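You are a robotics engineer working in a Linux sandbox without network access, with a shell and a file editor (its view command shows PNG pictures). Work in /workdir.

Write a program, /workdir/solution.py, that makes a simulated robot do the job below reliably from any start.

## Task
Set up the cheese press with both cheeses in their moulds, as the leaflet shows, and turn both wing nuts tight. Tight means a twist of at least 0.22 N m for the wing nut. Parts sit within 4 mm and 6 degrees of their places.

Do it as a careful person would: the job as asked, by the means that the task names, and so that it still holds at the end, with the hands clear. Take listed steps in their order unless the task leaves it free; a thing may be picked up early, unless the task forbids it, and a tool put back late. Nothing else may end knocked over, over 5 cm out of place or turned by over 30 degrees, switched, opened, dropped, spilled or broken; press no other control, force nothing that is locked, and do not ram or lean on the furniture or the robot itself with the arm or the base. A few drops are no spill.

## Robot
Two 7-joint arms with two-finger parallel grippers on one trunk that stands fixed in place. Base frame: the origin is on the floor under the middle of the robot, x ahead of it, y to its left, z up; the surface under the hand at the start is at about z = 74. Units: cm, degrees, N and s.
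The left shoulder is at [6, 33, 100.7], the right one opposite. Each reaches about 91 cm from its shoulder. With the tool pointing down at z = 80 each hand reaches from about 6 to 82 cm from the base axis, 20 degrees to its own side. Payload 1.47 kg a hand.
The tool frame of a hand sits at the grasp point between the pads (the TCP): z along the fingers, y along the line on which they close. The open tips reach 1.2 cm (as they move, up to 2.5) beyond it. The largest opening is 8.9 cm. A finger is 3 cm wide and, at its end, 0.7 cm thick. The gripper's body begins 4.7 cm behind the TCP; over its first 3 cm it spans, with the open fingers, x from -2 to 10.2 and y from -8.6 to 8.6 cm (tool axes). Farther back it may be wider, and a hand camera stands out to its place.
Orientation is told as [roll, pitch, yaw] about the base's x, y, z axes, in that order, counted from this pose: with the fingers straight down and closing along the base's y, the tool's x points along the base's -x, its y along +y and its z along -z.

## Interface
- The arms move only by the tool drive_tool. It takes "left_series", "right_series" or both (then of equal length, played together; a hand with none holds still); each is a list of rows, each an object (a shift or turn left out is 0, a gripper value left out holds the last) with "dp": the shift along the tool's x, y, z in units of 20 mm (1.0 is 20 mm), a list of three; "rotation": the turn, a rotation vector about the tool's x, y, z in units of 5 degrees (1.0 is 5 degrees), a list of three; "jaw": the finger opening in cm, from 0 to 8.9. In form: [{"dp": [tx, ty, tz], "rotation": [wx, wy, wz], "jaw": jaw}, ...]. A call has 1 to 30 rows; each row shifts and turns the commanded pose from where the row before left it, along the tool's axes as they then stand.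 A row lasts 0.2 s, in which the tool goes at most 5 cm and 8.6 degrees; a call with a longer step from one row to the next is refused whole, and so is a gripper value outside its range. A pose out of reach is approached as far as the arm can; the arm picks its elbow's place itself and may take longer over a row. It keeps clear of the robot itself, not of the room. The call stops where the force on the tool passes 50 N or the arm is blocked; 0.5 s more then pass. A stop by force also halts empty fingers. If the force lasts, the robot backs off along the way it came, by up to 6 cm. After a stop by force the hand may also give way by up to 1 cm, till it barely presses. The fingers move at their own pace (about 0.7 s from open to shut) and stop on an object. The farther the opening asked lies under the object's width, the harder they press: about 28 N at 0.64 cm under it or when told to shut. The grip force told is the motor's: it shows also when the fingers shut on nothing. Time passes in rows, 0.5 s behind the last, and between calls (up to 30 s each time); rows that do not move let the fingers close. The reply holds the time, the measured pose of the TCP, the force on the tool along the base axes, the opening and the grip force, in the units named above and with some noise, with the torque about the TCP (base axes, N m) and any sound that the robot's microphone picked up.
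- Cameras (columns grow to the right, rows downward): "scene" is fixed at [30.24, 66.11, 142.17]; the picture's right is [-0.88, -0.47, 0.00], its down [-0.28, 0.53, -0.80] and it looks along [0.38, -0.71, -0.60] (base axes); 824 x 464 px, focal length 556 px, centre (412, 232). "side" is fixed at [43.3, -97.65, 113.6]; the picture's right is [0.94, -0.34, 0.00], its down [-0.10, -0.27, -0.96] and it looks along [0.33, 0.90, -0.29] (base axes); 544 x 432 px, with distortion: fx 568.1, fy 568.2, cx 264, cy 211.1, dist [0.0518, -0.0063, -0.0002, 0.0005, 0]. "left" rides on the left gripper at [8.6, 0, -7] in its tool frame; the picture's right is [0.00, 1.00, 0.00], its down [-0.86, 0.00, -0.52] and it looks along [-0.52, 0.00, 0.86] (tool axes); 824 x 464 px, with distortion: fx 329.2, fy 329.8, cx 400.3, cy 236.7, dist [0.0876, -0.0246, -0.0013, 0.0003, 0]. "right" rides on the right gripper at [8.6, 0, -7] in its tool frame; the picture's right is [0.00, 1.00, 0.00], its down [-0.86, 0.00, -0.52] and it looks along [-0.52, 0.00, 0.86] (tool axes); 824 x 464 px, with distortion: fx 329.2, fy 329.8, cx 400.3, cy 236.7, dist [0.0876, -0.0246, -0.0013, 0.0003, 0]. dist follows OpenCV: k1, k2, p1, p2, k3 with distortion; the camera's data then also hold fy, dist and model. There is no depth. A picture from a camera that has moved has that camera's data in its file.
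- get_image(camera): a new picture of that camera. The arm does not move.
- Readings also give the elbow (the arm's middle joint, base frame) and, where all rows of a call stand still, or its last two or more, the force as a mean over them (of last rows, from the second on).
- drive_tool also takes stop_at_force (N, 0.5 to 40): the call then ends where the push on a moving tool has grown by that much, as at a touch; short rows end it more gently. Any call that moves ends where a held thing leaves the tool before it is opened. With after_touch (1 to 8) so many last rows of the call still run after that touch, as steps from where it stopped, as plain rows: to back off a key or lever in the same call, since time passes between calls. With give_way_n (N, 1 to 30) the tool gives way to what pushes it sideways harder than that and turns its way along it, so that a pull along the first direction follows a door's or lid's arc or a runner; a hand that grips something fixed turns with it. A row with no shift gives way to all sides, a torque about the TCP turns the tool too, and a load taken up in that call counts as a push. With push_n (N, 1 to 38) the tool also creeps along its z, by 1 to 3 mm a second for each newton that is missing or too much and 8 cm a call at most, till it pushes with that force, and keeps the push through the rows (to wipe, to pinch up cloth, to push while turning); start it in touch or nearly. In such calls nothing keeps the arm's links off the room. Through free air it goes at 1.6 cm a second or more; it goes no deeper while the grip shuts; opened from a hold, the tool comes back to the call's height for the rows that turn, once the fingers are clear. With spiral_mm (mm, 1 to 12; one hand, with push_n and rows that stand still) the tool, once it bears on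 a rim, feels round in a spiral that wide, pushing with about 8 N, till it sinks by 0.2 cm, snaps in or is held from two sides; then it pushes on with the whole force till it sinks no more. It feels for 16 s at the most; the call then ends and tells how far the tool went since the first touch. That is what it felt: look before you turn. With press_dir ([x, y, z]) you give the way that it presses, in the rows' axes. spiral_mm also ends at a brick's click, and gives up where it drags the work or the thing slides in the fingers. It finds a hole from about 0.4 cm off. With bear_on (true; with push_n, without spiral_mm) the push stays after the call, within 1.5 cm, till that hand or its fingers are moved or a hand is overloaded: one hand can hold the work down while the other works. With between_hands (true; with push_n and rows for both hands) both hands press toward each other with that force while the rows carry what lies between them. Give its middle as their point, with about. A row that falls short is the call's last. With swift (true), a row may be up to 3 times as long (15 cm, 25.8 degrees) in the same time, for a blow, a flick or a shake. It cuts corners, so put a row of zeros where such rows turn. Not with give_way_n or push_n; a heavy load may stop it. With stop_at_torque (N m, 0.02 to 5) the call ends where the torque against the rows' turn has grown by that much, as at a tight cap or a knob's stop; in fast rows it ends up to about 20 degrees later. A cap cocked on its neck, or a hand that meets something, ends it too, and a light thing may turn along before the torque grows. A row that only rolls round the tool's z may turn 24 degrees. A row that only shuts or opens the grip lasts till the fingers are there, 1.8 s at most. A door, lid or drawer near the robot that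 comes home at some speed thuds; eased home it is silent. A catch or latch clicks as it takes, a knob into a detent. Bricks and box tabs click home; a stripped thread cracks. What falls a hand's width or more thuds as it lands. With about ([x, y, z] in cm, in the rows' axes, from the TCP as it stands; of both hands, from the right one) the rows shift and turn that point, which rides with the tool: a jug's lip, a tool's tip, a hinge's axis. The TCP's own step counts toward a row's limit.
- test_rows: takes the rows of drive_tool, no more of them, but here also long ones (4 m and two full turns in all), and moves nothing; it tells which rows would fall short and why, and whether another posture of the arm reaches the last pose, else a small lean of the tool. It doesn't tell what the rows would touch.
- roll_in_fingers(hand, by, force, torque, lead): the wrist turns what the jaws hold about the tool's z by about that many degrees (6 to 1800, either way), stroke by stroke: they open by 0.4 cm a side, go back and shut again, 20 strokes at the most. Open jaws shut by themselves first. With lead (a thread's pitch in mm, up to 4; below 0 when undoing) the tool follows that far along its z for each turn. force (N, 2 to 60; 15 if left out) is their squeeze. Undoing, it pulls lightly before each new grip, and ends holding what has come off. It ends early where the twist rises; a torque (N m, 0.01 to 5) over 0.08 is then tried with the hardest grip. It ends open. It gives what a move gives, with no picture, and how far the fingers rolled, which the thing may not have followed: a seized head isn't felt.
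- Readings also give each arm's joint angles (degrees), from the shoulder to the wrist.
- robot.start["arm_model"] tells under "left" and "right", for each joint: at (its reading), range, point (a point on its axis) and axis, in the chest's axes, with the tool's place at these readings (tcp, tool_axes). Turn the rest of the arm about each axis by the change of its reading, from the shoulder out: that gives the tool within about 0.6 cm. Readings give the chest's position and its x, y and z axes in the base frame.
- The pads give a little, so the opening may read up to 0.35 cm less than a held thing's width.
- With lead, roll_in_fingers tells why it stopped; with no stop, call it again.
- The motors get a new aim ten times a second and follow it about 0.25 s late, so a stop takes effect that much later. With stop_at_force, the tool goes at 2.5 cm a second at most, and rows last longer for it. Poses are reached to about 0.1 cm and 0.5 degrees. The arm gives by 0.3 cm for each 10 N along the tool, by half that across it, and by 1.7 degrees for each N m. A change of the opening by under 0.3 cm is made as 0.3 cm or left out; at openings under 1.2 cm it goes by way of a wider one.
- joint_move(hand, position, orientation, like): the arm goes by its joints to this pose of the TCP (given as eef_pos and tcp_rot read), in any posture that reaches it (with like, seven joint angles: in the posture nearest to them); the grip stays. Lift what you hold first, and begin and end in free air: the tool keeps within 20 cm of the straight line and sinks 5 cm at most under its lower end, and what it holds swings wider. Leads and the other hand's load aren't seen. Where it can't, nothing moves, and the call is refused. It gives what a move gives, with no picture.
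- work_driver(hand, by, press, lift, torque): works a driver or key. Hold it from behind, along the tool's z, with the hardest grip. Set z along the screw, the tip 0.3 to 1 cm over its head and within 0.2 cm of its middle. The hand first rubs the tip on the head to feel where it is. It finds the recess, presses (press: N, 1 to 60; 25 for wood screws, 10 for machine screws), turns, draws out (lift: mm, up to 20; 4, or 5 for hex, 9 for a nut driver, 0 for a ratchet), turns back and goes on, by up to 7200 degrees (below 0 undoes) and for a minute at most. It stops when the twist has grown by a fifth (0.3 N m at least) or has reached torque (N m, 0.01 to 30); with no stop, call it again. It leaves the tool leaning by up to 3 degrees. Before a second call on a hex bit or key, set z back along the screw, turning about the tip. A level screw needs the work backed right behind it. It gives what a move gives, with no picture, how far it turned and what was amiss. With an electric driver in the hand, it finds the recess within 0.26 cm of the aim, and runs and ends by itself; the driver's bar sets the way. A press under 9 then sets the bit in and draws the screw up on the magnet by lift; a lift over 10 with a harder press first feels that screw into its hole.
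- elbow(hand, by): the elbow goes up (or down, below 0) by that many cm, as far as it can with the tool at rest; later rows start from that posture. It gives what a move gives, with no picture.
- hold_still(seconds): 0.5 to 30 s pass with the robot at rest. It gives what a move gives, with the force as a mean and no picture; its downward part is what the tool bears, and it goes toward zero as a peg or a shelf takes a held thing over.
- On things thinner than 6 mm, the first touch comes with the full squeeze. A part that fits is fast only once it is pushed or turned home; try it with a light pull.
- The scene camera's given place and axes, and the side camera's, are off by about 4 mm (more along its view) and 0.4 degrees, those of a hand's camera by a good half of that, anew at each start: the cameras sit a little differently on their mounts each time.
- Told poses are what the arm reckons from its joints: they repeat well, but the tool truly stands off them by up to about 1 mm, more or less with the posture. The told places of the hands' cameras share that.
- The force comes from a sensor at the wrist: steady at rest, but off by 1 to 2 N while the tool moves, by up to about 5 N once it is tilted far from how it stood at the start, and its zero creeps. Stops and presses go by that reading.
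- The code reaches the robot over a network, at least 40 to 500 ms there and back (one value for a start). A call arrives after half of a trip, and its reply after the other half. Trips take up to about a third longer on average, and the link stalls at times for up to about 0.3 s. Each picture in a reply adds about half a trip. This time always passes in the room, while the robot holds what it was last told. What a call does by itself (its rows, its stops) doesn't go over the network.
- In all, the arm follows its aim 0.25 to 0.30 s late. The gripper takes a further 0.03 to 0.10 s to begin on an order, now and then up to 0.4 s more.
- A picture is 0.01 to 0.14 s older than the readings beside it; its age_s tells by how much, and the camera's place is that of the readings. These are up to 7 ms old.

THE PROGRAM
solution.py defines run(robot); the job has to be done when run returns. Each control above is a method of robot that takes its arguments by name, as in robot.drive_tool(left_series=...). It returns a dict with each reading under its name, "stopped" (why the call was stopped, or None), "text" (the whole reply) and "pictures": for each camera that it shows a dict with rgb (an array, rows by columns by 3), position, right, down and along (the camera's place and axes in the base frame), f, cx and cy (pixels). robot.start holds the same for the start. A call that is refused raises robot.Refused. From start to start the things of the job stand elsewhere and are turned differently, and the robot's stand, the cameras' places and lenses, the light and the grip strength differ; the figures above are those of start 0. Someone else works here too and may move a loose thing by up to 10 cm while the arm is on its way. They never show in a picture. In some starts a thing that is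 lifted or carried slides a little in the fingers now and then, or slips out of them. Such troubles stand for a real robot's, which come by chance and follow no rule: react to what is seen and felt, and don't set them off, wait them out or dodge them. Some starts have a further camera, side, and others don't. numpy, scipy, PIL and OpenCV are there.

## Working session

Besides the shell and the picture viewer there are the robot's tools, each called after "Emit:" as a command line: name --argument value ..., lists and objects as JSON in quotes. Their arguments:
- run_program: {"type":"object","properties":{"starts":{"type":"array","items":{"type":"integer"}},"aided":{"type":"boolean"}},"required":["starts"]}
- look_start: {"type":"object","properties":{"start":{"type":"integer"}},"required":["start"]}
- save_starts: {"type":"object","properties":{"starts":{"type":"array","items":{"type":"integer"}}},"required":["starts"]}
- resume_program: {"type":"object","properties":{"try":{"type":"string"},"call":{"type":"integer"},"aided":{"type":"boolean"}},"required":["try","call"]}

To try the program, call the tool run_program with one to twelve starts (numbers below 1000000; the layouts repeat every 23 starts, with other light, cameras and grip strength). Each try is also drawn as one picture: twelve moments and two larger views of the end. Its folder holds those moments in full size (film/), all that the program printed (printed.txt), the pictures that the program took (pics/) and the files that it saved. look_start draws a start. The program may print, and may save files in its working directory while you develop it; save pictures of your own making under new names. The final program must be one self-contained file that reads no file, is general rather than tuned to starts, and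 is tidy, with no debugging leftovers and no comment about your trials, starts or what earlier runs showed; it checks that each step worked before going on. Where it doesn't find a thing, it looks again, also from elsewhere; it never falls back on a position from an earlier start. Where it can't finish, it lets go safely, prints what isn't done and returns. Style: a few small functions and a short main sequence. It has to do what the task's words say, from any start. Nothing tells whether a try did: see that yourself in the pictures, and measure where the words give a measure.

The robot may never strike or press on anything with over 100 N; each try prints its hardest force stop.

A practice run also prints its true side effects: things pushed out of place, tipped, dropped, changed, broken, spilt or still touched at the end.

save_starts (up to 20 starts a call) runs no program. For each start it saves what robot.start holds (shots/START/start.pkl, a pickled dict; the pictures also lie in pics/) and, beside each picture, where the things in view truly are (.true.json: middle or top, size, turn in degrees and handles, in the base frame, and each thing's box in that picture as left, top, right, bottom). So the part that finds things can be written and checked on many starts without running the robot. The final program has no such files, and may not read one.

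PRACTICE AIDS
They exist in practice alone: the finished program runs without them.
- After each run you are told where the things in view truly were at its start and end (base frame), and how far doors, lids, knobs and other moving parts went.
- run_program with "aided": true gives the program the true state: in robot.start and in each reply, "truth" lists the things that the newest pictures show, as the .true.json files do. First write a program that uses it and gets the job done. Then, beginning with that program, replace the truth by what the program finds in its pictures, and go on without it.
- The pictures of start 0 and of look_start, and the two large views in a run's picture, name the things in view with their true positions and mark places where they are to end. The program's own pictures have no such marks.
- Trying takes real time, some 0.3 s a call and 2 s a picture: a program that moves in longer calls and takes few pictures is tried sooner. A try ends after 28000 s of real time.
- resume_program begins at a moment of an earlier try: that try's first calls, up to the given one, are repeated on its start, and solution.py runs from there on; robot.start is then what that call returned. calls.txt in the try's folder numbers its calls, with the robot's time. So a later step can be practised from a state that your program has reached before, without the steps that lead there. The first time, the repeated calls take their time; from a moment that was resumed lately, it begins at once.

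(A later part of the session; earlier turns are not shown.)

```bash
cd /workdir; cat tmp/fitdim.py; cat tmp/ba.py | head -60; cat tmp/m.py
```

```text
from cam import *
from scipy.optimize import least_squares
from scipy.ndimage import map_coordinates
def unit(v): return v/np.linalg.norm(v,axis=-1,keepdims=True)
def circle(r,z,x=0,n=32):
    a=np.arange(n)*2*np.pi/n; return np.c_[x+r*np.cos(a),r*np.sin(a),np.full(n,z)]
def oblong(hx,hy,z,x=0,y=0): return np.array([[x+hx,y+hy,z],[x-hx,y+hy,z],[x-hx,y-hy,z],[x+hx,y-hy,z]],float)
def solid(*rings):
    v=np.array(rings,float); nxt=np.roll(v,-1,1); mid=v.mean((0,1))
    side=unit(np.cross(nxt[:-1]-v[:-1],v[1:]-v[:-1])); side*=np.sign(((v[:-1]-mid)*side).sum(-1,keepdims=True))
    up=unit(np.cross(v[0,1]-v[0,0],v[0,2]-v[0,1])); up*=np.sign(up@(v[-1,0]-v[0,0])); cap=np.broadcast_to(up,v[:1].shape)
    f=np.concatenate([-cap,side,cap])
    e=np.concatenate([np.stack([v,nxt,f[:-1],f[1:]],2),np.stack([v[:-1],v[1:],np.roll(side,1,1),side],2)]).reshape(-1,4,3)
    n=np.vstack([side.reshape(-1,3),-up,up]); o=np.vstack([v[:-1].reshape(-1,3),v[0,0],v[-1,0]])
    return e,np.c_[n,(n*o).sum(1)]
def drawn(pts,n=Z,closed=True):
    a=np.array(pts,float); b=np.roll(a,-1,0)
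    if not closed: a,b=a[:-1],b[:-1]
    n=np.broadcast_to(n,a.shape); return np.stack([a,b,n,n],1)
class Shape:
    def __init__(s,solids,marks=(),lines=(),cnt=None,gap=.3):
        E=np.concatenate([e for e,_ in solids]+list(marks)+list(lines)); s.planes=[p for _,p in solids]
        ridge=np.arange(len(E))>=len(E)-sum(map(len,lines))
        L=np.linalg.norm(E[:,1]-E[:,0],axis=1); s.cnt=np.maximum(1,np.round(L/gap)).astype(int) if cnt is None else cnt
        i=np.repeat(np.arange(len(E)),s.cnt); f=np.concatenate([(np.arange(c)+.5)/c for c in s.cnt])
        s.p=E[i,0]+(E[i,1]-E[i,0])*f[:,None]; s.t=unit(E[i,1]-E[i,0]); s.n1=E[i,2]; s.n2=E[i,3]; s.ridge=ridge[i]
        d=(s.n1*s.n2).sum(1); s.sharp=(d<.5)|(d>.999999)
    def seen(s,eye):
        v=eye-s.p; a=(v*s.n1).sum(1)>0; b=(v*s.n2).sum(1)>0
        i=np.flatnonzero((a!=b)|(a&b&s.sharp))
        return i[~hidden(s.planes,eye,s.p[i])]
def hidden(planes,eye,P,grow=-.02):
    out=np.zeros(len(P),bool)
    for pl in planes:
        num=pl[:,3]+grow-pl[:,:3]@eye; den=(P-eye)@pl[:,:3].T; den[abs(den)<1e-9]=1e-9; t=num/den
        out|=np.where(den<0,t,0).max(1)<np.where(den>0,t,1).min(1)
    return out
def lathe(*prof,x=0,n=32): return solid(*[circle(r,z,x,n) for r,z in prof])
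def block(hx,hy,z0,z1,x=0,y=0): return solid(oblong(hx,hy,z0,x,y),oblong(hx,hy,z1,x,y))
def mk(name,d,cnt=None):
    if name=='cheese': return Shape([lathe((d[0]-d[2],0),(d[0],d[3]),(d[0],d[1]-d[3]),(d[0]-d[2],d[1]))],cnt=cnt)
    if name=='mould': return Shape([lathe((d[0],0),(d[0],d[1]))],[drawn(circle(d[2],d[1]))],cnt=cnt)
    if name=='fol': return Shape([lathe((d[0]-d[4],0),(d[0],d[4]),(d[0],d[1])),lathe((d[2],d[1]),(d[2],d[3]))],cnt=cnt)
    if name=='bar': return Shape([block(d[0],d[1],0,1.6)],[drawn(circle(d[3],1.6,k*d[2],16)) for k in(-1,1)],cnt=cnt)
    if name=='drain':
        return Shape([block(8.8,3.8,0,d[0]),block(d[1],d[2],d[0],d[3])],[drawn(circle(r,d[7],k*d[4])) for k in(-1,1) for r in d[5:7]],
          [drawn([[k*d[4]-l,m*y,d[10]],[k*d[4]+l,m*y,d[10]]],closed=False) for k in(-1,1) for m in(-1,1) for y,l in((d[8],2.4),(d[9],1.9))],cnt=cnt)
    if name=='bed':
        g=[solid(oblong(hx,hy,d[0],x,y),oblong(hx,hy,d[0]+d[1],x,y)) for hx,hy,x,y in [(d[2],d[3],k*d[4],0) for k in(-1,1)]+[(d[5],d[2],k*d[6],m*d[7]) for k in(-1,1) for m in(-1,1)]]
        return Shape([block(13.7,6,0,d[0])]+g+[lathe((d[9],d[10]),(d[9],d[11]-.15),(d[9]-.12,d[11]),x=k*d[8],n=16) for k in(-1,1)],cnt=cnt)
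    if name=='nut':
        w=np.array(d[4:]).reshape(-1,2)
        return Shape([lathe((d[0],0),(d[0],d[1]),n=24)]+[solid(*[np.c_[k*w[:,0],np.full(len(w),y),w[:,1]] for y in(-d[2],d[2])]) for k in(-1,1)],[drawn(circle(d[3],0,n=12),-Z),drawn(circle(d[3],d[1],n=12))],cnt=cnt,gap=.15)
def feat(p):
    if 'lab' not in p: p['lab']=cv2.GaussianBlur(cv2.cvtColor(p['rgb'].astype(np.float32)/255,cv2.COLOR_RGB2Lab),(0,0),.7)
    return p['lab']
def measure(p,P,Tn,ridge,sig):
    uv=proj(p,P); t=unit(proj(p,P+.01*Tn)-uv); n=t[:,::-1]*[1,-1]
    s=np.arange(-3*sig-2,3*sig+2.01,.5)
    g=uv[:,None,None]+n[:,None,None]*s[:,None,None]+t[:,None,None]*np.array([-1.5,0,1.5])[:,None]
    g=g.reshape(len(P),-1,2).astype(np.float32)
    v=cv2.remap(feat(p),g[...,0],g[...,1],cv2.INTER_CUBIC,borderMode=cv2.BORDER_REPLICATE).reshape(len(P),-1,3,3).mean(2)
    e=np.linalg.norm(v[:,5:-3]-v[:,3:-5],axis=2); r=np.maximum(v[:,:-8,0]+v[:,8:,0]-2*v[:,4:-4,0],0)/2
    e=np.where(ridge[:,None],r,e); s=s[4:-4]
    pk=(e[:,1:-1]>e[:,:-2])&(e[:,1:-1]>=e[:,2:]); sc=pk*np.minimum(e[:,1:-1],6)*np.exp(-.5*(s[1:-1]/sig)**2)
    k=sc.argmax(1)+1; i=np.arange(len(P)); a,b,c=e[i,k-1],e[i,k],e[i,k+1]
    off=s[k]+.25*(a-c)/np.minimum(a-2*b+c,-1e-6); w=np.clip((b-.7)/3,0,1)*(sc.max(1)>0)
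    return uv+n*np.clip(off,-20,20)[:,None],n,w
from ba import corr
FING=[block(1.6,1.5,-8,1.3,0,k*5.9)[1] for k in(-1,1)]+[block(1.6,2.5,-9,-2.5,0,k*6.5)[1] for k in(-1,1)]
def tool(p):
    Rc=np.array([p['right'],p['down'],p['along']]).T; M=np.array([[0,1,0],[-.8555,0,-.5179],[-.5179,0,.8555]]).T
    R=Rc@M.T; return p['position']-R@[8.6,0,-7],R
if __name__=='__main__':
    Ls={h:[l[2] for l in pickle.load(open(f'runs/{run}_start0/log.pkl','rb')) if l[1]==h and l[0][:4] not in('grip','fing')] for run,h in (('004','right'),('005','left'))}
    pics=[(0,p) for p in Ls['right']]+[(1,p) for p in Ls['left']]
    D={'cheese':[2.45,3.6,.2,.2],'mould':[2.9,5.6,2.6],'fol':[2.5,1.2,1.2,4.8,.1],'bar':[13.6,1.6,11.6,.46],'drain':[1,.6,2.4,3.8,4.8,3.5,3.0,1.6,.6,1.8,1.0],
       'bed':[2.5,.4,.3,2,9.25,1,6.5,4.25,11.6,.4,12.2,15.1],'nut':[.9,1.3,.25,.42,.8,.25,1.45,.4,2.2,1.25,2.3,2.05,2,2.4,1.35,2.3,.8,1.3]}
    def lying(c,y): 
        R=turn(Z,y)@turn(X,90); return np.array(c)-1.2*R[:,2],R
    O=[('bed',[67.9,-11.1,74.9],turn(Z,87)),('drain',[50.1,-3.7,74.9],turn(Z,-9)),('bar',[77.5,-41,74.9],turn(Z,-17)),('mould',[73,11.3,74.9],np.eye(3)),('mould',[81.7,26.1,74.9],np.eye(3)),('cheese',[64,11.5,74.9],np.eye(3)),('fol',[74.5,-29.5,74.9],np.eye(3)),('fol',[63.8,-30.8,74.9],np.eye(3)),('nut',*lying([53.2,-24.6,75.8],83+180))]
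    names=list(D); sl={};k=12
    for n in names: sl[n]=slice(k,k+len(D[n])); k+=len(D[n])
    x0=np.r_[.136,.026,-.125,-.119,-.103,.018,-.1,.2,-.08,-.15,.05,-.17,np.concatenate([D[n] for n in names]),np.zeros(6*len(O))]; x=x0.copy(); ko=k
    cnt={n:mk(n,D[n]).cnt for n in names}
    pri=np.r_[np.full(12,1.),np.full(ko-12,10.),np.concatenate([[1,1,1,.1,.1,.1] if o[0]=='nut' else [1,1,100,100,100,.1] for o in O])]
    def poses(x): return [(np.array(o[1])+x[ko+6*i:ko+6*i+3],turn(x[ko+6*i+3:ko+6*i+6],1)@o[2]) for i,o in enumerate(O)]
    for it,sig in enumerate([3,2,1.5,1.5,1,1,1]):
        S={n:mk(n,x[sl[n]],cnt[n]) for n in names}; PS=poses(x); obs=[]
        for j,(h,p) in enumerate(pics):
            q=corr(p,x[6*h:6*h+6]); q['lab']=feat(p); tp,tR=tool(q)
            for i,o in enumerate(O):
                c,R=PS[i]; s=S[o[0]]
                if np.linalg.norm(c-q['position'])>38: continue
                id=s.seen((q['position']-c)@R); P=c+s.p[id]@R.T; uv=proj(q,P); dz=unit(P-q['position'])@q['along']
                ok=(dz>.55)&(uv[:,0]>8)&(uv[:,0]<816)&(uv[:,1]>8)&(uv[:,1]<456)&~hidden(FING,(q['position']-tp)@tR,(P-tp)@tR,.1)
                for i2,o2 in enumerate(O):
                    if i2!=i: c2,R2=PS[i2]; ok&=~hidden(S[o2[0]].planes,(q['position']-c2)@R2,(P-c2)@R2,.1)
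                id=id[ok]
                if len(id)<10: continue
                tg,n,w=measure(q,P[ok],s.t[id]@R.T,s.ridge[id],sig); obs.append((j,i,id,tg,n,w))
        def f(x):
            S={n:mk(n,x[sl[n]],cnt[n]) for n in names}; PS=poses(x); Q=[corr(p,x[6*h:6*h+6]) for h,p in pics]
            return np.concatenate([w*((proj(Q[j],PS[i][0]+S[O[i][0]].p[id]@PS[i][1].T)-tg)*n).sum(1) for j,i,id,tg,n,w in obs])
        r=f(x); J=np.array([(f(x+1e-3*e)-r)/1e-3 for e in np.eye(len(x))]).T; dx=np.zeros(len(x))
        for _ in range(6):
            W=1/(1+((r+J@dx)/(.4*sig))**2); dx=-np.linalg.solve(J.T@(J*W[:,None])+np.diag(pri**2),J.T@(W*r)+pri**2*(x-x0))
        x+=dx; print(it,len(r),np.median(abs(f(x))))
    np.set_printoptions(suppress=True,linewidth=200); print(x[:12].round(3))
    for n in names: print(n,x[sl[n]].round(3))
    for o,(c,R) in zip(O,poses(x)): print(o[0],c.round(2),Rot.from_matrix(R).as_euler('xyz',degrees=True).round(1))
    # per-view offsets
    S={n:mk(n,x[sl[n]],cnt[n]) for n in names}; PS=poses(x)
    for j,(h,p) in enumerate(pics):
        ob=[o for o in obs if o[0]==j]
        if not ob: continue
        g=lambda y: np.concatenate([w*((proj(corr(p,x[6*h:6*h+6]+y),PS[i][0]+S[O[i][0]].p[id]@PS[i][1].T)-tg)*n).sum(1) for j,i,id,tg,n,w in ob]+[y*[5,5,5,3,3,3]])
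        s=least_squares(g,np.zeros(6),loss='cauchy',f_scale=.4); print(j,h,len(s.fun),s.x.round(2),np.median(abs(g(np.zeros(6)))).round(2),np.median(abs(s.fun)).round(2))
from cam import *
from scipy.optimize import least_squares
import itertools
def rays(p,uv):
    K=np.array([[p['f'],0,p['cx']],[0,p['fy'],p['cy']],[0,0,1]])
    n=cv2.undistortPointsIter(np.asarray(uv,float).reshape(-1,1,2),K,np.array(p['dist']),None,None,(3,30,1e-8)).reshape(-1,2) if hasattr(cv2,'undistortPointsIter') else cv2.undistortPoints(np.asarray(uv,float).reshape(-1,1,2),K,np.array(p['dist'])).reshape(-1,2)
    return np.c_[n,np.ones(len(n))]
def frame(p,x):
    Rc=np.array([p['right'],p['down'],p['along']]).T
    return p['position']+Rc@x[:3], Rc@turn(x[3:6],1)
def corr(p,x):
    q=dict(p); c,R=frame(p,x); q['position']=c; q['right'],q['down'],q['along']=R.T; return q
def matches(P):
    sift=cv2.SIFT_create(3000,contrastThreshold=0.01,enable_precise_upscale=True); F=[]
    for p in P:
        k,d=sift.detectAndCompute(cv2.cvtColor(p['rgb'],cv2.COLOR_RGB2GRAY),None); F.append((rays(p,[a.pt for a in k]),d))
    M=[]
    for i,j in itertools.combinations(range(len(P)),2):
        m=[a for a,b in cv2.BFMatcher().knnMatch(F[i][1],F[j][1],k=2) if a.distance<.75*b.distance]
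        if len(m)>8: M.append((i,j,F[i][0][[a.queryIdx for a in m]],F[j][0][[a.trainIdx for a in m]]))
    return M
def res(P,M,xs):
    out=[];pts=[]
    for i,j,a,b in M:
        c1,R1=frame(P[i],xs[i]); c2,R2=frame(P[j],xs[j]); u=a@R1.T; v=b@R2.T
        n=np.cross(u,v); nn=np.linalg.norm(n,axis=1); t=c2-c1
        s1=(np.cross(t,v)*n).sum(1)/nn**2; s2=(np.cross(t,u)*n).sum(1)/nn**2
        out.append(n@t/nn/np.hypot(s1,s2)*329); pts.append(np.c_[c1+u*s1[:,None],s1,s2,nn])
    return out,pts
if __name__=='__main__':
  import json
  out={}
  for run,h in (('004','right'),('005','left')):
    L=[l for l in pickle.load(open(f'runs/{run}_start0/log.pkl','rb')) if l[1]==h and l[0][:4] not in('grip','fing')]
    P=[l[2] for l in L]; M=matches(P); x=np.zeros(6)
    r,pts=res(P,M,[x]*len(P)); M2=[]
    for (i,j,a,b),rr,q in zip(M,r,pts):
        k=(abs(rr)<10)&(q[:,3]>12)&(q[:,4]>12)&(q[:,2]>73)&(q[:,2]<102)&(q[:,5]>.1)&(q[:,3]<60)
        if k.sum()>5: M2.append((i,j,a[k],b[k]))
    M=M2; print(len(P),len(M),sum(len(m[2]) for m in M))
    f=lambda x: np.concatenate(res(P,M,[x]*len(P))[0])
    s=least_squares(f,x,loss='soft_l1',f_scale=.3); s=least_squares(f,s.x,loss='cauchy',f_scale=.3)
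    print(h,s.x.round(3),np.median(abs(f(x))),np.median(abs(f(s.x))))
    q=np.vstack(res(P,M,[s.x]*len(P))[1]); hist=np.histogram(q[:,2],np.arange(73,81,.1)); print([(round(b,1),int(a)) for a,b in zip(*hist) if a>15])
    n=len(P)
    g=lambda y: np.r_[np.concatenate(res(P,M,y[6:].reshape(n,6)+y[:6])[0]),y[6:]*np.tile([10,10,10,5,5,5],n)]
    s2=least_squares(g,np.r_[s.x,np.zeros(6*n)],loss='cauchy',f_scale=.3,max_nfev=15); print(s2.x[:6].round(3),np.median(abs(s2.fun[:-6*n]))); print(s2.x[6:].reshape(n,6).std(0).round(3))
    out[h]=[(l[0],corr(p,s2.x[:6]+y)) for l,p,y in zip(L,P,s2.x[6:].reshape(n,6))]
  pickle.dump(out,open('tmp/cal0.pkl','wb'))
#!/usr/bin/env python3
# m.py out cols scale [rot] files...
import sys,cv2,numpy as np
out=sys.argv[1]; cols=int(sys.argv[2]); sc=float(sys.argv[3]); fs=sys.argv[4:]
rot=False
if fs[0]=='rot': rot=True; fs=fs[1:]
ims=[]
for f in fs:
    crop=None
    if ':' in f:
        f,c=f.split(':'); crop=list(map(int,c.split(',')))
    im=cv2.imread(f)
    if crop: im=im[crop[1]:crop[3],crop[0]:crop[2]]
    if rot: im=im[::-1,::-1]
    im=cv2.resize(im,None,fx=sc,fy=sc,interpolation=cv2.INTER_CUBIC if sc>1 else cv2.INTER_AREA)
    cv2.putText(im,f.split('/')[-1][:-4],(4,16),0,0.5,(0,0,255),1); ims.append(im)
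h=max(i.shape[0] for i in ims); w=max(i.shape[1] for i in ims)
ims=[cv2.copyMakeBorder(i,0,h-i.shape[0],0,w-i.shape[1],0) for i in ims]
while len(ims)%cols: ims.append(ims[0]*0)
cv2.imwrite(out,np.vstack([np.hstack(ims[k:k+cols]) for k in range(0,len(ims),cols)]))
```

```bash
cd /workdir; cat tmp/lay.txt | cut -c1-260
```

```text
0 True [ 30.24  66.11 142.17] [ 0.3799 -0.7075 -0.596 ] 556.3 (464, 824, 3) 329.2 (464, 824, 3) [45.53, 8.18, 103.54] [40.47, -22.41, 105.54] [0.01, -0.01, 100.69]
     cheese mould [73.0, 11.3, 77.7] [5.8, 5.8, 5.6] 93.0 0
     cheese mould [81.7, 26.1, 77.7] [5.8, 5.8, 5.6] -3.0 0
     cheese press parts b [65.5, -9.5, 74.4] [84.0, 34.0, 0.9] -90.0 0
     drain board [50.1, -3.7, 76.8] [17.6, 7.6, 3.8] -9.0 0
     follower [63.8, -30.8, 77.3] [5.0, 5.0, 4.8] -68.0 0
     follower [74.5, -29.5, 77.3] [5.0, 5.0, 4.8] -90.0 0
     press bar [77.5, -41.0, 75.7] [27.2, 3.2, 1.6] -17.0 0
     press bed [67.9, -11.1, 82.4] [27.4, 12.0, 15.1] 87.0 0
     small round cheese [63.1, 28.0, 76.7] [4.9, 4.9, 3.6] -120.0 0
     small round cheese [64.0, 11.5, 76.7] [4.9, 4.9, 3.6] -90.0 0
     wing nut [46.5, 6.9, 74.9] [4.6, 1.8, 2.4] -31.0 90
     wing nut [53.2, -24.6, 75.8] [4.6, 1.8, 2.4] 83.0 90
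1 True [  7.67 100.9  158.58] [ 0.3894 -0.736  -0.5538] 637.4 (464, 824, 3) 329.2 (464, 824, 3) [37.59, 11.0, 107.82] [42.95, -17.19, 104.15] [0.0, -0.01, 100.7]
     cheese mould [67.7, 22.2, 77.7] [5.8, 5.8, 5.6] 50.0 0
     cheese mould [71.6, 36.5, 77.7] [5.8, 5.8, 5.6] 169.0 0
     cheese press parts b [60.5, 0.5, 74.4] [84.0, 34.0, 0.9] -90.0 0
     drain board [44.7, -0.9, 76.8] [17.6, 7.6, 3.8] 111.0 0
     follower [60.0, -19.5, 77.3] [5.0, 5.0, 4.8] -90.0 0
     follower [72.5, -18.5, 77.3] [5.0, 5.0, 4.8] 73.0 0
     press bar [66.0, -34.9, 75.7] [27.2, 3.2, 1.6] 154.0 0
     press bed [64.0, 0.5, 82.4] [27.4, 12.0, 15.1] -90.0 0
     small round cheese [59.0, 21.5, 76.7] [4.9, 4.9, 3.6] -90.0 0
     small round cheese [59.0, 38.2, 76.7] [4.9, 4.9, 3.6] -76.0 0
     wing nut [42.3, -16.1, 75.0] [4.6, 1.8, 2.4] -72.0 131
     wing nut [51.0, 33.5, 75.8] [4.6, 1.8, 2.4] -142.0 90
2 True [ 79.77 -65.75 164.68] [-0.1978  0.6019 -0.7737] 367.4 (464, 824, 3) 329.2 (464, 824, 3) [37.53, 57.71, 107.0] [42.2, -19.11, 108.72] [0.01, -0.0, 100.69]
     cheese mould [72.7, 33.5, 77.7] [5.8, 5.8, 5.6] -141.0 0
     cheese mould [73.7, 17.2, 77.7] [5.8, 5.8, 5.6] -90.0 0
     cheese press parts b [64.7, -3.8, 74.4] [84.0, 34.0, 0.9] -90.0 0
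     drain board [49.5, -6.8, 76.8] [17.6, 7.6, 3.8] -78.0 0
     follower [64.1, -23.8, 77.3] [5.0, 5.0, 4.8] -90.0 0
     follower [77.0, -21.7, 77.3] [5.0, 5.0, 4.8] 97.0 0
     press bar [75.6, -34.9, 75.7] [27.2, 3.2, 1.6] -154.0 0
     press bed [68.2, -3.8, 82.4] [27.4, 12.0, 15.1] -90.0 0
     small round cheese [63.2, 17.2, 76.7] [4.9, 4.9, 3.6] -90.0 0
     small round cheese [75.7, 24.6, 76.7] [4.9, 4.9, 3.6] 94.0 0
     wing nut [54.0, -20.0, 75.8] [4.6, 1.8, 2.4] 77.0 90
     wing nut [55.6, 12.3, 75.8] [4.6, 1.8, 2.4] 72.0 90
3 True [ 15.91 -83.62 137.25] [ 0.5063  0.6624 -0.5521] 598.0 (464, 824, 3) 329.2 (464, 824, 3) [48.5, 10.83, 100.89] [40.87, -28.43, 110.5] [-0.01, 0.0, 100.71]
     cheese mould [69.8, 10.6, 77.7] [5.8, 5.8, 5.6] 77.0 0
     cheese mould [78.2, 22.3, 77.4] [5.8, 5.8, 5.6] 149.0 14
     cheese press parts b [58.7, -10.3, 74.4] [84.0, 34.0, 0.9] -92.0 0
     drain board [45.4, -3.7, 76.8] [17.6, 7.6, 3.8] -155.0 0
     follower [57.5, -30.3, 77.3] [5.0, 5.0, 4.8] -92.0 0
     follower [69.3, -30.3, 77.3] [5.0, 5.0, 4.8] -71.0 0
     press bar [63.5, -46.9, 75.7] [27.2, 3.2, 1.6] -32.0 0
     press bed [62.2, -10.4, 82.4] [27.4, 12.0, 15.1] -92.0 0
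     small round cheese [61.0, 19.9, 76.7] [4.9, 4.9, 3.6] 76.0 0
     small round cheese [61.5, 8.0, 76.7] [4.9, 4.9, 3.6] 90.0 0
     wing nut [49.8, -31.5, 75.8] [4.6, 1.8, 2.4] 102.0 90
     wing nut [52.7, 13.7, 75.8] [4.6, 1.8, 2.4] -122.0 90
4 True [ 99.75  49.03 149.32] [-0.4955 -0.5548 -0.6683] 497.1 (464, 824, 3) 329.2 (464, 824, 3) [38.06, 9.18, 109.14] [35.82, -29.35, 109.59] [-0.01, -0.01, 100.69]
     cheese mould [67.2, 10.0, 77.7] [5.8, 5.8, 5.6] -56.0 0
     cheese mould [75.1, 21.4, 77.7] [5.8, 5.8, 5.6] -95.0 0
     cheese press parts b [59.2, -9.8, 74.4] [84.0, 34.0, 0.9] -89.0 0
     drain board [45.0, -5.5, 76.8] [17.6, 7.6, 3.8] 17.0 0
     follower [59.1, -29.9, 77.3] [5.0, 5.0, 4.8] -89.0 0
     follower [70.1, -29.8, 77.3] [5.0, 5.0, 4.8] -35.0 0
     press bar [59.0, -49.0, 75.7] [27.2, 3.2, 1.6] 134.0 0
     press bed [62.7, -9.8, 82.4] [27.4, 12.0, 15.1] -89.0 0
     small round cheese [58.4, 10.8, 76.7] [4.9, 4.9, 3.6] -73.0 0
     small round cheese [66.8, 28.2, 76.7] [4.9, 4.9, 3.6] 14.0 0
     wing nut [40.7, -33.2, 74.9] [4.6, 1.8, 2.4] -148.0 90
     wing nut [46.4, 17.4, 75.8] [4.6, 1.8, 2.4] -147.0 90
5 True [120.04  34.44 179.7 ] [-0.559  -0.1669 -0.8122] 590.4 (464, 824, 3) 329.2 (464, 824, 3) [45.66, 66.01, 108.76] [42.18, -19.02, 106.68] [0.02, -0.01, 100.7]
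     cheese mould [72.9, 20.5, 77.7] [5.8, 5.8, 5.6] 52.0 0
     cheese mould [80.8, 29.6, 77.7] [5.8, 5.8, 5.6] -19.0 0
     cheese press parts b [65.5, 0.5, 74.4] [84.0, 34.0, 0.9] -90.0 0
     drain board [48.1, 19.3, 76.8] [17.6, 7.6, 3.8] 9.0 5
     follower [65.0, -19.5, 77.3] [5.0, 5.0, 4.8] -90.0 0
     follower [75.1, -18.1, 77.3] [5.0, 5.0, 4.8] 46.0 0
     press bar [69.9, -38.2, 75.7] [27.2, 3.2, 1.6] -81.0 0
     press bed [69.0, 0.5, 82.4] [27.4, 12.0, 15.1] -90.0 0
     small round cheese [63.6, 19.8, 76.7] [4.9, 4.9, 3.6] -19.0 0
     small round cheese [64.0, 31.0, 76.7] [4.9, 4.9, 3.6] -90.0 0
     wing nut [55.3, -23.1, 75.8] [4.6, 1.8, 2.4] -45.0 90
     wing nut [58.6, 38.3, 75.8] [4.6, 1.8, 2.4] 18.0 90
6 True [136.03  28.73 160.11] [-0.7167 -0.1173 -0.6874] 637.4 (464, 824, 3) 329.2 (464, 824, 3) [34.11, 61.58, 110.61] [44.69, -11.96, 100.16] [0.0, -0.01, 100.71]
     cheese mould [74.5, 26.5, 77.7] [5.8, 5.8, 5.6] -90.0 0
     cheese mould [83.9, 33.8, 77.4] [5.8, 5.8, 5.6] -36.0 15
     cheese press parts b [65.5, 5.5, 74.4] [84.0, 34.0, 0.9] -90.0 0
     drain board [50.7, -2.8, 76.8] [17.6, 7.6, 3.8] 167.0 0
     follower [63.2, -15.6, 77.3] [5.0, 5.0, 4.8] 126.0 0
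     follower [74.5, -14.5, 77.3] [5.0, 5.0, 4.8] -90.0 0
     press bar [69.5, -26.7, 75.7] [27.2, 3.2, 1.6] -8.0 0
     press bed [69.0, 5.5, 82.4] [27.4, 12.0, 15.1] -90.0 0
     small round cheese [64.0, 26.5, 76.7] [4.9, 4.9, 3.6] -90.0 0
     small round cheese [73.2, 39.3, 76.7] [4.9, 4.9, 3.6] 158.0 0
     wing nut [49.1, -14.6, 75.8] [4.6, 1.8, 2.4] -24.0 90
     wing nut [52.1, 15.9, 75.8] [4.6, 1.8, 2.4] -59.0 90
7 True [ 20.4   97.03 161.89] [ 0.3124 -0.7374 -0.5989] 637.4 (464, 824, 3) 329.2 (464, 824, 3) [41.86, 19.75, 107.09] [43.64, -15.49, 104.21] [0.0, 0.0, 100.72]
     cheese mould [69.5, 21.5, 77.7] [5.8, 5.8, 5.6] -90.0 0
     cheese mould [76.5, 34.0, 77.7] [5.8, 5.8, 5.6] 71.0 0
     cheese press parts b [60.5, 0.5, 74.4] [84.0, 34.0, 0.9] -90.0 0
     drain board [45.3, 0.4, 76.8] [17.6, 7.6, 3.8] 37.0 0
     follower [60.0, -19.5, 77.3] [5.0, 5.0, 4.8] -90.0 0
     follower [69.5, -19.5, 77.3] [5.0, 5.0, 4.8] -90.0 0
     press bar [61.9, -28.3, 75.7] [27.2, 3.2, 1.6] 9.0 0
     press bed [64.0, 0.5, 82.4] [27.4, 12.0, 15.1] -90.0 0
     small round cheese [59.8, 18.8, 76.7] [4.9, 4.9, 3.6] 29.0 0
     small round cheese [61.5, 33.1, 76.7] [4.9, 4.9, 3.6] -128.0 0
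     wing nut [40.4, -12.9, 74.9] [4.6, 1.8, 2.4] -179.0 90
     wing nut [52.6, 25.5, 75.8] [4.6, 1.8, 2.4] -164.0 90
8 True [ -1.44  98.99 154.3 ] [ 0.4831 -0.6861 -0.5439] 637.4 (464, 824, 3) 329.2 (464, 824, 3) [43.74, 23.51, 105.12] [43.86, -14.67, 105.78] [0.0, 0.01, 100.7]
     cheese mould [69.2, 40.3, 77.7] [5.8, 5.8, 5.6] 98.0 0
     cheese mould [73.0, 25.2, 77.7] [5.8, 5.8, 5.6] 2.0 0
     cheese press parts b [59.6, 4.1, 74.4] [84.0, 34.0, 0.9] -91.0 0
     drain board [45.6, 5.3, 76.8] [17.6, 7.6, 3.8] -2.0 0
     follower [60.9, -16.5, 77.3] [5.0, 5.0, 4.8] -87.0 0
     follower [68.4, -16.1, 77.3] [5.0, 5.0, 4.8] -91.0 0
     press bar [59.8, -33.6, 75.7] [27.2, 3.2, 1.6] 150.0 0
     press bed [63.1, 4.0, 82.4] [27.4, 12.0, 15.1] -91.0 0
     small round cheese [57.8, 23.9, 76.7] [4.9, 4.9, 3.6] 89.0 0
     small round cheese [60.0, 40.6, 76.7] [4.9, 4.9, 3.6] -144.0 0
     wing nut [53.7, 40.4, 75.8] [4.6, 1.8, 2.4] -117.0 90
     wing nut [54.6, -13.4, 75.8] [4.6, 1.8, 2.4] -3.0 90
9 True [ 19.72  61.86 140.33] [ 0.4354 -0.6827 -0.5868] 578.2 (464, 824, 3) 329.2 (464, 824, 3) [50.29, 8.42, 109.87] [41.11, -21.34, 103.4] [-0.01, -0.01, 100.69]
     cheese mould [65.9, 9.5, 77.7] [5.8, 5.8, 5.6] -172.0 0
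     cheese mould [74.6, 22.1, 77.7] [5.8, 5.8, 5.6] 178.0 0
     cheese press parts b [60.1, -9.0, 74.4] [84.0, 34.0, 0.9] -89.0 0
     drain board [46.4, -10.2, 76.8] [17.6, 7.6, 3.8] 72.0 0
     follower [59.8, -29.0, 77.3] [5.0, 5.0, 4.8] -89.0 0
     follower [69.3, -28.9, 77.3] [5.0, 5.0, 4.8] -89.0 0
     press bar [61.7, -43.1, 75.7] [27.2, 3.2, 1.6] 173.0 0
     press bed [63.6, -8.9, 82.4] [27.4, 12.0, 15.1] -89.0 0
     small round cheese [57.6, 27.6, 76.7] [4.9, 4.9, 3.6] 98.0 0
     small round cheese [58.3, 12.0, 76.7] [4.9, 4.9, 3.6] -89.0 0
     wing nut [40.3, 14.9, 74.9] [4.6, 1.8, 2.4] 179.0 90
     wing nut [45.3, -24.2, 75.8] [4.6, 1.8, 2.4] -112.0 90
10 True [ 25.21  69.29 174.37] [ 0.2721 -0.5353 -0.7996] 637.4 (464, 824, 3) 329.2 (464, 824, 3) [45.27, 66.52, 105.39] [55.71, -27.27, 100.18] [-0.0, -0.02, 100.69]
     cheese mould [68.5, 20.9, 77.7] [5.8, 5.8, 5.6] -90.0 0
     cheese mould [74.0, 38.3, 77.7] [5.8, 5.8, 5.6] -68.0 0
     cheese press parts b [59.6, -0.1, 74.4] [84.0, 34.0, 0.9] -90.0 0
     drain board [47.8, 27.3, 76.8] [17.6, 7.6, 3.8] -79.0 0
     follower [59.2, -20.1, 77.3] [5.0, 5.0, 4.8] -90.0 0
     follower [71.1, -18.6, 77.3] [5.0, 5.0, 4.8] -62.0 0
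     press bar [64.3, -34.5, 75.7] [27.2, 3.2, 1.6] -163.0 0
     press bed [63.1, -0.1, 82.4] [27.4, 12.0, 15.1] -90.0 0
     small round cheese [58.0, 20.8, 76.7] [4.9, 4.9, 3.6] -90.0 0
     small round cheese [65.8, 35.1, 76.7] [4.9, 4.9, 3.6] 178.0 0
     sponge [53.5, -65.5, 89.6] None None None
     wing nut [41.3, -9.7, 74.9] [4.6, 1.8, 2.4] 135.0 90
     wing nut [42.8, -22.0, 75.8] [4.6, 1.8, 2.4] -31.0 90
11 True [ 90.24 -51.45 166.87] [-0.3359  0.4099 -0.8481] 418.4 (464, 824, 3) 329.2 (464, 824, 3) [45.3, 9.48, 103.46] [40.0, -23.3, 107.98] [0.01, -0.0, 100.69]
     cheese mould [72.7, 16.0, 77.7] [5.8, 5.8, 5.6] 136.0 0
     cheese mould [75.5, 26.5, 77.7] [5.8, 5.8, 5.6] -49.0 0
     cheese press parts b [60.5, -4.5, 74.4] [84.0, 34.0, 0.9] -90.0 0
     drain board [44.3, -6.5, 76.8] [17.6, 7.6, 3.8] 120.0 0
     follower [61.6, -25.4, 77.3] [5.0, 5.0, 4.8] -160.0 0
     follower [69.5, -24.5, 77.3] [5.0, 5.0, 4.8] -90.0 0
     press bar [67.1, -37.6, 75.7] [27.2, 3.2, 1.6] 165.0 0
     press bed [61.1, -3.6, 82.4] [27.4, 12.0, 15.1] -84.0 0
     small round cheese [59.0, 16.5, 76.7] [4.9, 4.9, 3.6] -90.0 0
     small round cheese [61.0, 32.3, 76.7] [4.9, 4.9, 3.6] -54.0 0
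     wing nut [45.6, 9.2, 75.8] [4.6, 1.8, 2.4] -119.0 90
     wing nut [46.3, -22.8, 75.8] [4.6, 1.8, 2.4] -104.0 90
12 True [ 33.9   60.76 153.54] [ 0.3064 -0.5968 -0.7416] 587.9 (464, 824, 3) 329.2 (464, 824, 3) [45.11, 10.28, 104.39] [41.03, -21.39, 107.59] [0.03, -0.01, 100.71]
     cheese mould [67.5, 34.0, 77.7] [5.8, 5.8, 5.6] 137.0 0
     cheese mould [68.4, 14.1, 77.7] [5.8, 5.8, 5.6] 1.0 0
     cheese press parts b [60.5, -4.5, 74.4] [84.0, 34.0, 0.9] -90.0 0
     drain board [47.1, 5.7, 76.8] [17.6, 7.6, 3.8] -174.0 0
     follower [57.6, -22.8, 77.3] [5.0, 5.0, 4.8] 71.0 0
     follower [71.3, -25.5, 77.3] [5.0, 5.0, 4.8] -70.0 0
     press bar [60.5, -34.5, 75.7] [27.2, 3.2, 1.6] 0.0 0
     press bed [64.0, -4.5, 82.4] [27.4, 12.0, 15.1] -90.0 0
     small round cheese [59.0, 16.5, 76.7] [4.9, 4.9, 3.6] -90.0 0
     small round cheese [78.3, 26.6, 76.5] [4.9, 4.9, 3.6] 168.0 24
     wing nut [40.7, -21.7, 74.9] [4.6, 1.8, 2.4] -14.0 90
     wing nut [42.5, 19.8, 74.9] [4.6, 1.8, 2.4] 12.0 90
13 True [  4.35 134.07 180.46] [ 0.3906 -0.7482 -0.5363] 637.4 (464, 824, 3) 329.2 (464, 824, 3) [41.17, 21.16, 104.83] [34.62, -61.03, 106.35] [0.0, 0.01, 100.7]
     cheese mould [72.7, 35.1, 77.7] [5.8, 5.8, 5.6] -48.0 0
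     cheese mould [74.5, 21.5, 77.7] [5.8, 5.8, 5.6] -90.0 0
     cheese press parts b [65.5, 0.5, 74.4] [84.0, 34.0, 0.9] -90.0 0
     coffee bean beaker [44.0, -75.0, 92.0] [7.2, 7.2, 8.0] 90.0 0
     drain board [51.3, 6.5, 76.8] [17.6, 7.6, 3.8] 89.0 0
     follower [66.0, -18.1, 77.3] [5.0, 5.0, 4.8] 175.0 0
     follower [74.5, -19.5, 77.3] [5.0, 5.0, 4.8] -90.0 0
     press bar [74.1, -29.3, 75.7] [27.2, 3.2, 1.6] -10.0 0
     press bed [69.0, 0.5, 82.4] [27.4, 12.0, 15.1] -90.0 0
     small round cheese [64.0, 21.5, 76.7] [4.9, 4.9, 3.6] -90.0 0
     small round cheese [81.2, 37.1, 76.7] [4.9, 4.9, 3.6] -2.0 0
     sponge [58.5, -65.5, 89.6] None None None
     wing nut [46.3, 18.8, 74.9] [4.6, 1.8, 2.4] -124.0 90
     wing nut [53.4, -23.8, 75.8] [4.6, 1.8, 2.4] 82.0 90
14 True [ 26.09 -76.98 157.76] [ 0.3425  0.6004 -0.7226] 526.5 (464, 824, 3) 329.2 (464, 824, 3) [46.16, 65.41, 103.71] [40.71, -22.05, 108.4] [-0.0, -0.0, 100.7]
     cheese mould [69.5, 16.5, 77.7] [5.8, 5.8, 5.6] -90.0 0
     cheese mould [77.0, 30.2, 77.7] [5.8, 5.8, 5.6] -142.0 0
     cheese press parts b [60.5, -4.5, 74.4] [84.0, 34.0, 0.9] -90.0 0
     drain board [43.8, -13.2, 76.8] [17.6, 7.6, 3.8] 166.0 0
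     follower [58.3, -22.5, 77.3] [5.0, 5.0, 4.8] 94.0 0
     follower [69.5, -24.5, 77.3] [5.0, 5.0, 4.8] -90.0 0
     press bar [59.3, -42.6, 75.7] [27.2, 3.2, 1.6] 103.0 0
     press bed [67.1, -3.4, 82.4] [27.4, 12.0, 15.1] -103.0 0
     small round cheese [59.0, 16.5, 76.7] [4.9, 4.9, 3.6] -90.0 0
     small round cheese [61.4, 28.6, 76.7] [4.9, 4.9, 3.6] -177.0 0
     wing nut [48.5, -2.8, 75.8] [4.6, 1.8, 2.4] -179.0 90
     wing nut [51.9, 2.8, 75.8] [4.6, 1.8, 2.4] 148.0 90
15 True [   2.76 -122.95  192.88] [ 0.3876  0.6646 -0.6388] 637.4 (464, 824, 3) 329.2 (464, 824, 3) [48.86, 61.72, 102.59] [39.61, -23.88, 109.89] [-0.01, -0.02, 100.71]
     cheese mould [74.5, 11.5, 77.7] [5.8, 5.8, 5.6] -90.0 0
     cheese mould [81.8, 20.5, 77.7] [5.8, 5.8, 5.6] 94.0 0
     drain board [53.5, -13.2, 76.8] [17.6, 7.6, 3.8] 97.0 0
     follower [65.0, -29.5, 77.3] [5.0, 5.0, 4.8] -90.0 0
     follower [73.8, -28.3, 77.3] [5.0, 5.0, 4.8] -49.0 0
     press bar [69.1, -38.3, 75.7] [27.2, 3.2, 1.6] 0.0 0
     press bed [69.0, -9.5, 82.4] [27.4, 12.0, 15.1] -90.0 0
     small round cheese [64.0, 11.5, 76.7] [4.9, 4.9, 3.6] -90.0 0
     small round cheese [65.5, 19.2, 76.7] [4.9, 4.9, 3.6] 80.0 0
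     wing nut [44.8, -20.7, 74.9] [4.6, 1.8, 2.4] -9.0 90
     wing nut [47.9, 10.4, 75.0] [4.6, 1.8, 2.4] 82.0 83
16 True [ 80.01 -79.12 143.64] [-0.2175  0.7192 -0.6599] 463.0 (464, 824, 3) 329.2 (464, 824, 3) [46.76, 64.65, 102.03] [53.04, -26.6, 100.53] [-0.0, 0.0, 100.7]
     cheese mould [64.4, 30.2, 77.7] [5.8, 5.8, 5.6] 26.0 0
     cheese mould [72.5, 17.1, 77.7] [5.8, 5.8, 5.6] 85.0 0
     cheese press parts b [65.5, -4.5, 74.4] [84.0, 34.0, 0.9] -90.0 0
     drain board [52.9, 1.4, 76.8] [17.6, 7.6, 3.8] -64.0 0
     follower [63.4, -23.5, 77.3] [5.0, 5.0, 4.8] 43.0 0
     follower [76.1, -24.7, 77.3] [5.0, 5.0, 4.8] 3.0 0
     press bar [71.6, -37.8, 75.7] [27.2, 3.2, 1.6] 12.0 0
     press bed [69.0, -4.5, 82.4] [27.4, 12.0, 15.1] -90.0 0
     small round cheese [64.0, 16.5, 76.7] [4.9, 4.9, 3.6] -90.0 0
     small round cheese [76.7, 33.6, 76.7] [4.9, 4.9, 3.6] -80.0 0
     wing nut [45.3, -22.5, 74.9] [4.6, 1.8, 2.4] 159.0 90
     wing nut [50.9, 19.5, 75.8] [4.6, 1.8, 2.4] 114.0 90
17 True [117.55  11.09 174.53] [-0.5898 -0.1455 -0.7943] 529.5 (464, 824, 3) 329.2 (464, 824, 3) [44.11, 13.9, 103.61] [34.88, -60.67, 110.64] [-0.03, -0.01, 100.72]
     cheese mould [69.1, 21.5, 77.7] [5.8, 5.8, 5.6] -91.0 0
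     cheese mould [78.3, 30.8, 77.5] [5.8, 5.8, 5.6] -89.0 16
     cheese press parts b [59.8, 0.6, 74.4] [84.0, 34.0, 0.9] -91.0 0
     coffee bean beaker [39.0, -75.0, 92.0] [7.2, 7.2, 8.0] 90.0 0
     drain board [46.1, -0.7, 76.8] [17.6, 7.6, 3.8] 92.0 0
     follower [59.0, -19.4, 77.3] [5.0, 5.0, 4.8] -91.0 0
     follower [68.5, -19.5, 77.3] [5.0, 5.0, 4.8] -91.0 0
     press bar [66.5, -33.5, 75.7] [27.2, 3.2, 1.6] -148.0 0
     press bed [66.2, 0.7, 82.4] [27.4, 12.0, 15.1] 104.0 0
     small round cheese [58.6, 21.7, 76.7] [4.9, 4.9, 3.6] -91.0 0
     small round cheese [61.4, 35.9, 76.7] [4.9, 4.9, 3.6] 127.0 0
     sponge [53.5, -65.5, 89.6] None None None
     wing nut [41.2, 22.8, 74.9] [4.6, 1.8, 2.4] 130.0 90
     wing nut [41.4, -12.8, 74.9] [4.6, 1.8, 2.4] -13.0 90
18 True [ 97.13  49.98 162.45] [-0.4027 -0.4167 -0.815 ] 526.7 (464, 824, 3) 329.2 (464, 824, 3) [42.85, 17.36, 101.92] [44.22, -13.64, 103.28] [0.0, -0.01, 100.7]
     cheese mould [68.3, 23.9, 77.7] [5.8, 5.8, 5.6] 95.0 0
     cheese mould [70.5, 42.9, 77.7] [5.8, 5.8, 5.6] 45.0 0
     cheese press parts b [60.5, 5.5, 74.4] [84.0, 34.0, 0.9] -90.0 0
     drain board [45.7, 2.1, 76.8] [17.6, 7.6, 3.8] -151.0 0
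     follower [59.8, -16.4, 77.3] [5.0, 5.0, 4.8] -178.0 0
     follower [68.2, -14.1, 77.3] [5.0, 5.0, 4.8] 159.0 0
     press bar [59.1, -28.7, 75.7] [27.2, 3.2, 1.6] 180.0 0
     press bed [64.0, 5.5, 82.4] [27.4, 12.0, 15.1] -90.0 0
     small round cheese [59.0, 26.5, 76.7] [4.9, 4.9, 3.6] -90.0 0
     small round cheese [68.1, 31.7, 76.7] [4.9, 4.9, 3.6] 4.0 0
     wing nut [46.0, -18.9, 75.8] [4.6, 1.8, 2.4] -114.0 90
     wing nut [52.7, 43.6, 75.8] [4.6, 1.8, 2.4] -80.0 90
19 True [ 30.3   80.06 163.01] [ 0.3153 -0.6389 -0.7018] 616.4 (464, 824, 3) 329.2 (464, 824, 3) [34.06, 61.51, 108.69] [36.63, -13.83, 109.94] [0.0, -0.01, 100.71]
     cheese mould [72.0, 44.2, 77.7] [5.8, 5.8, 5.6] 39.0 0
     cheese mould [76.7, 24.0, 77.7] [5.8, 5.8, 5.6] 109.0 0
     drain board [54.4, 5.5, 76.8] [17.6, 7.6, 3.8] -91.0 0
     follower [63.6, -14.7, 77.3] [5.0, 5.0, 4.8] -91.0 0
     follower [73.1, -14.8, 77.3] [5.0, 5.0, 4.8] -91.0 0
     press bar [64.7, -27.8, 75.7] [27.2, 3.2, 1.6] 0.0 0
     press bed [67.9, 5.3, 82.4] [27.4, 12.0, 15.1] -91.0 0
     small round cheese [63.1, 26.4, 76.7] [4.9, 4.9, 3.6] -91.0 0
     small round cheese [71.0, 34.6, 76.7] [4.9, 4.9, 3.6] -146.0 0
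     wing nut [45.6, -5.6, 74.9] [4.6, 1.8, 2.4] -57.0 90
     wing nut [55.2, 35.3, 75.8] [4.6, 1.8, 2.4] -177.0 90
20 True [ 29.18  78.   147.37] [ 0.3553 -0.6693 -0.6525] 537.7 (464, 824, 3) 329.2 (464, 824, 3) [40.77, 21.95, 103.68] [38.39, -7.65, 109.3] [0.0, -0.0, 100.69]
     cheese mould [73.6, 30.7, 77.7] [5.8, 5.8, 5.6] -1.0 0
     cheese mould [74.6, 41.9, 77.7] [5.8, 5.8, 5.6] -25.0 0
     cheese press parts b [60.5, 10.5, 74.4] [84.0, 34.0, 0.9] -90.0 0
     drain board [50.5, 10.5, 76.8] [17.6, 7.6, 3.8] -90.0 0
     follower [60.0, -9.5, 77.3] [5.0, 5.0, 4.8] -90.0 0
     follower [69.4, -7.2, 77.3] [5.0, 5.0, 4.8] -15.0 0
     press bar [63.6, -27.3, 75.7] [27.2, 3.2, 1.6] 13.0 0
     press bed [64.2, 11.4, 82.4] [27.4, 12.0, 15.1] -93.0 0
     small round cheese [58.0, 43.5, 76.7] [4.9, 4.9, 3.6] 11.0 0
     small round cheese [59.0, 31.5, 76.7] [4.9, 4.9, 3.6] -90.0 0
     wing nut [45.1, -10.6, 75.8] [4.6, 1.8, 2.4] 5.0 90
     wing nut [53.9, -3.1, 75.8] [4.6, 1.8, 2.4] 105.0 90
21 True [ 96.19 -48.7  162.79] [-0.3922  0.3817 -0.8369] 471.1 (464, 824, 3) 329.2 (464, 824, 3) [44.46, 12.78, 105.65] [45.47, -28.53, 99.96] [-0.02, 0.01, 100.7]
     cheese mould [71.0, 17.1, 77.7] [5.8, 5.8, 5.6] -151.0 0
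     cheese mould [72.6, 27.8, 77.7] [5.8, 5.8, 5.6] 48.0 0
     cheese press parts b [60.5, -4.5, 74.4] [84.0, 34.0, 0.9] -90.0 0
     drain board [40.9, -13.7, 76.6] [17.6, 7.6, 3.8] -2.0 5
     follower [60.0, -24.5, 77.3] [5.0, 5.0, 4.8] -90.0 0
     follower [68.0, -24.1, 77.3] [5.0, 5.0, 4.8] -69.0 0
     press bar [65.5, -35.4, 75.7] [27.2, 3.2, 1.6] -17.0 0
     press bed [62.1, -4.6, 82.4] [27.4, 12.0, 15.1] 79.0 0
     small round cheese [59.0, 16.5, 76.7] [4.9, 4.9, 3.6] -90.0 0
     small round cheese [61.4, 32.5, 76.7] [4.9, 4.9, 3.6] 13.0 0
     sponge [53.5, -70.5, 89.6] None None None
     wing nut [39.6, 12.5, 74.9] [4.6, 1.8, 2.4] -86.0 90
     wing nut [47.0, -29.3, 75.8] [4.6, 1.8, 2.4] 9.0 90
22 True [ 82.15  48.4  163.1 ] [-0.3436 -0.4851 -0.8041] 476.7 (464, 824, 3) 329.2 (464, 824, 3) [44.99, 10.8, 101.26] [38.24, -25.98, 108.84] [0.0, -0.01, 100.69]
     cheese mould [67.9, 29.8, 77.7] [5.8, 5.8, 5.6] 72.0 0
     cheese mould [69.5, 16.5, 77.7] [5.8, 5.8, 5.6] -90.0 0
     cheese press parts b [60.5, -4.5, 74.4] [84.0, 34.0, 0.9] -90.0 0
     drain board [47.6, -9.6, 76.8] [17.6, 7.6, 3.8] -1.0 0
     follower [58.9, -24.1, 77.3] [5.0, 5.0, 4.8] -87.0 0
     follower [69.5, -24.5, 77.3] [5.0, 5.0, 4.8] -90.0 0
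     press bar [63.7, -42.7, 75.7] [27.2, 3.2, 1.6] 108.0 0
     press bed [64.0, -4.5, 82.4] [27.4, 12.0, 15.1] -90.0 0
     small round cheese [57.8, 31.3, 76.7] [4.9, 4.9, 3.6] -45.0 0
     small round cheese [57.9, 13.9, 76.7] [4.9, 4.9, 3.6] 61.0 0
     wing nut [41.0, -19.9, 74.9] [4.6, 1.8, 2.4] 67.0 90
     wing nut [48.3, 10.0, 75.8] [4.6, 1.8, 2.4] 92.0 90
```

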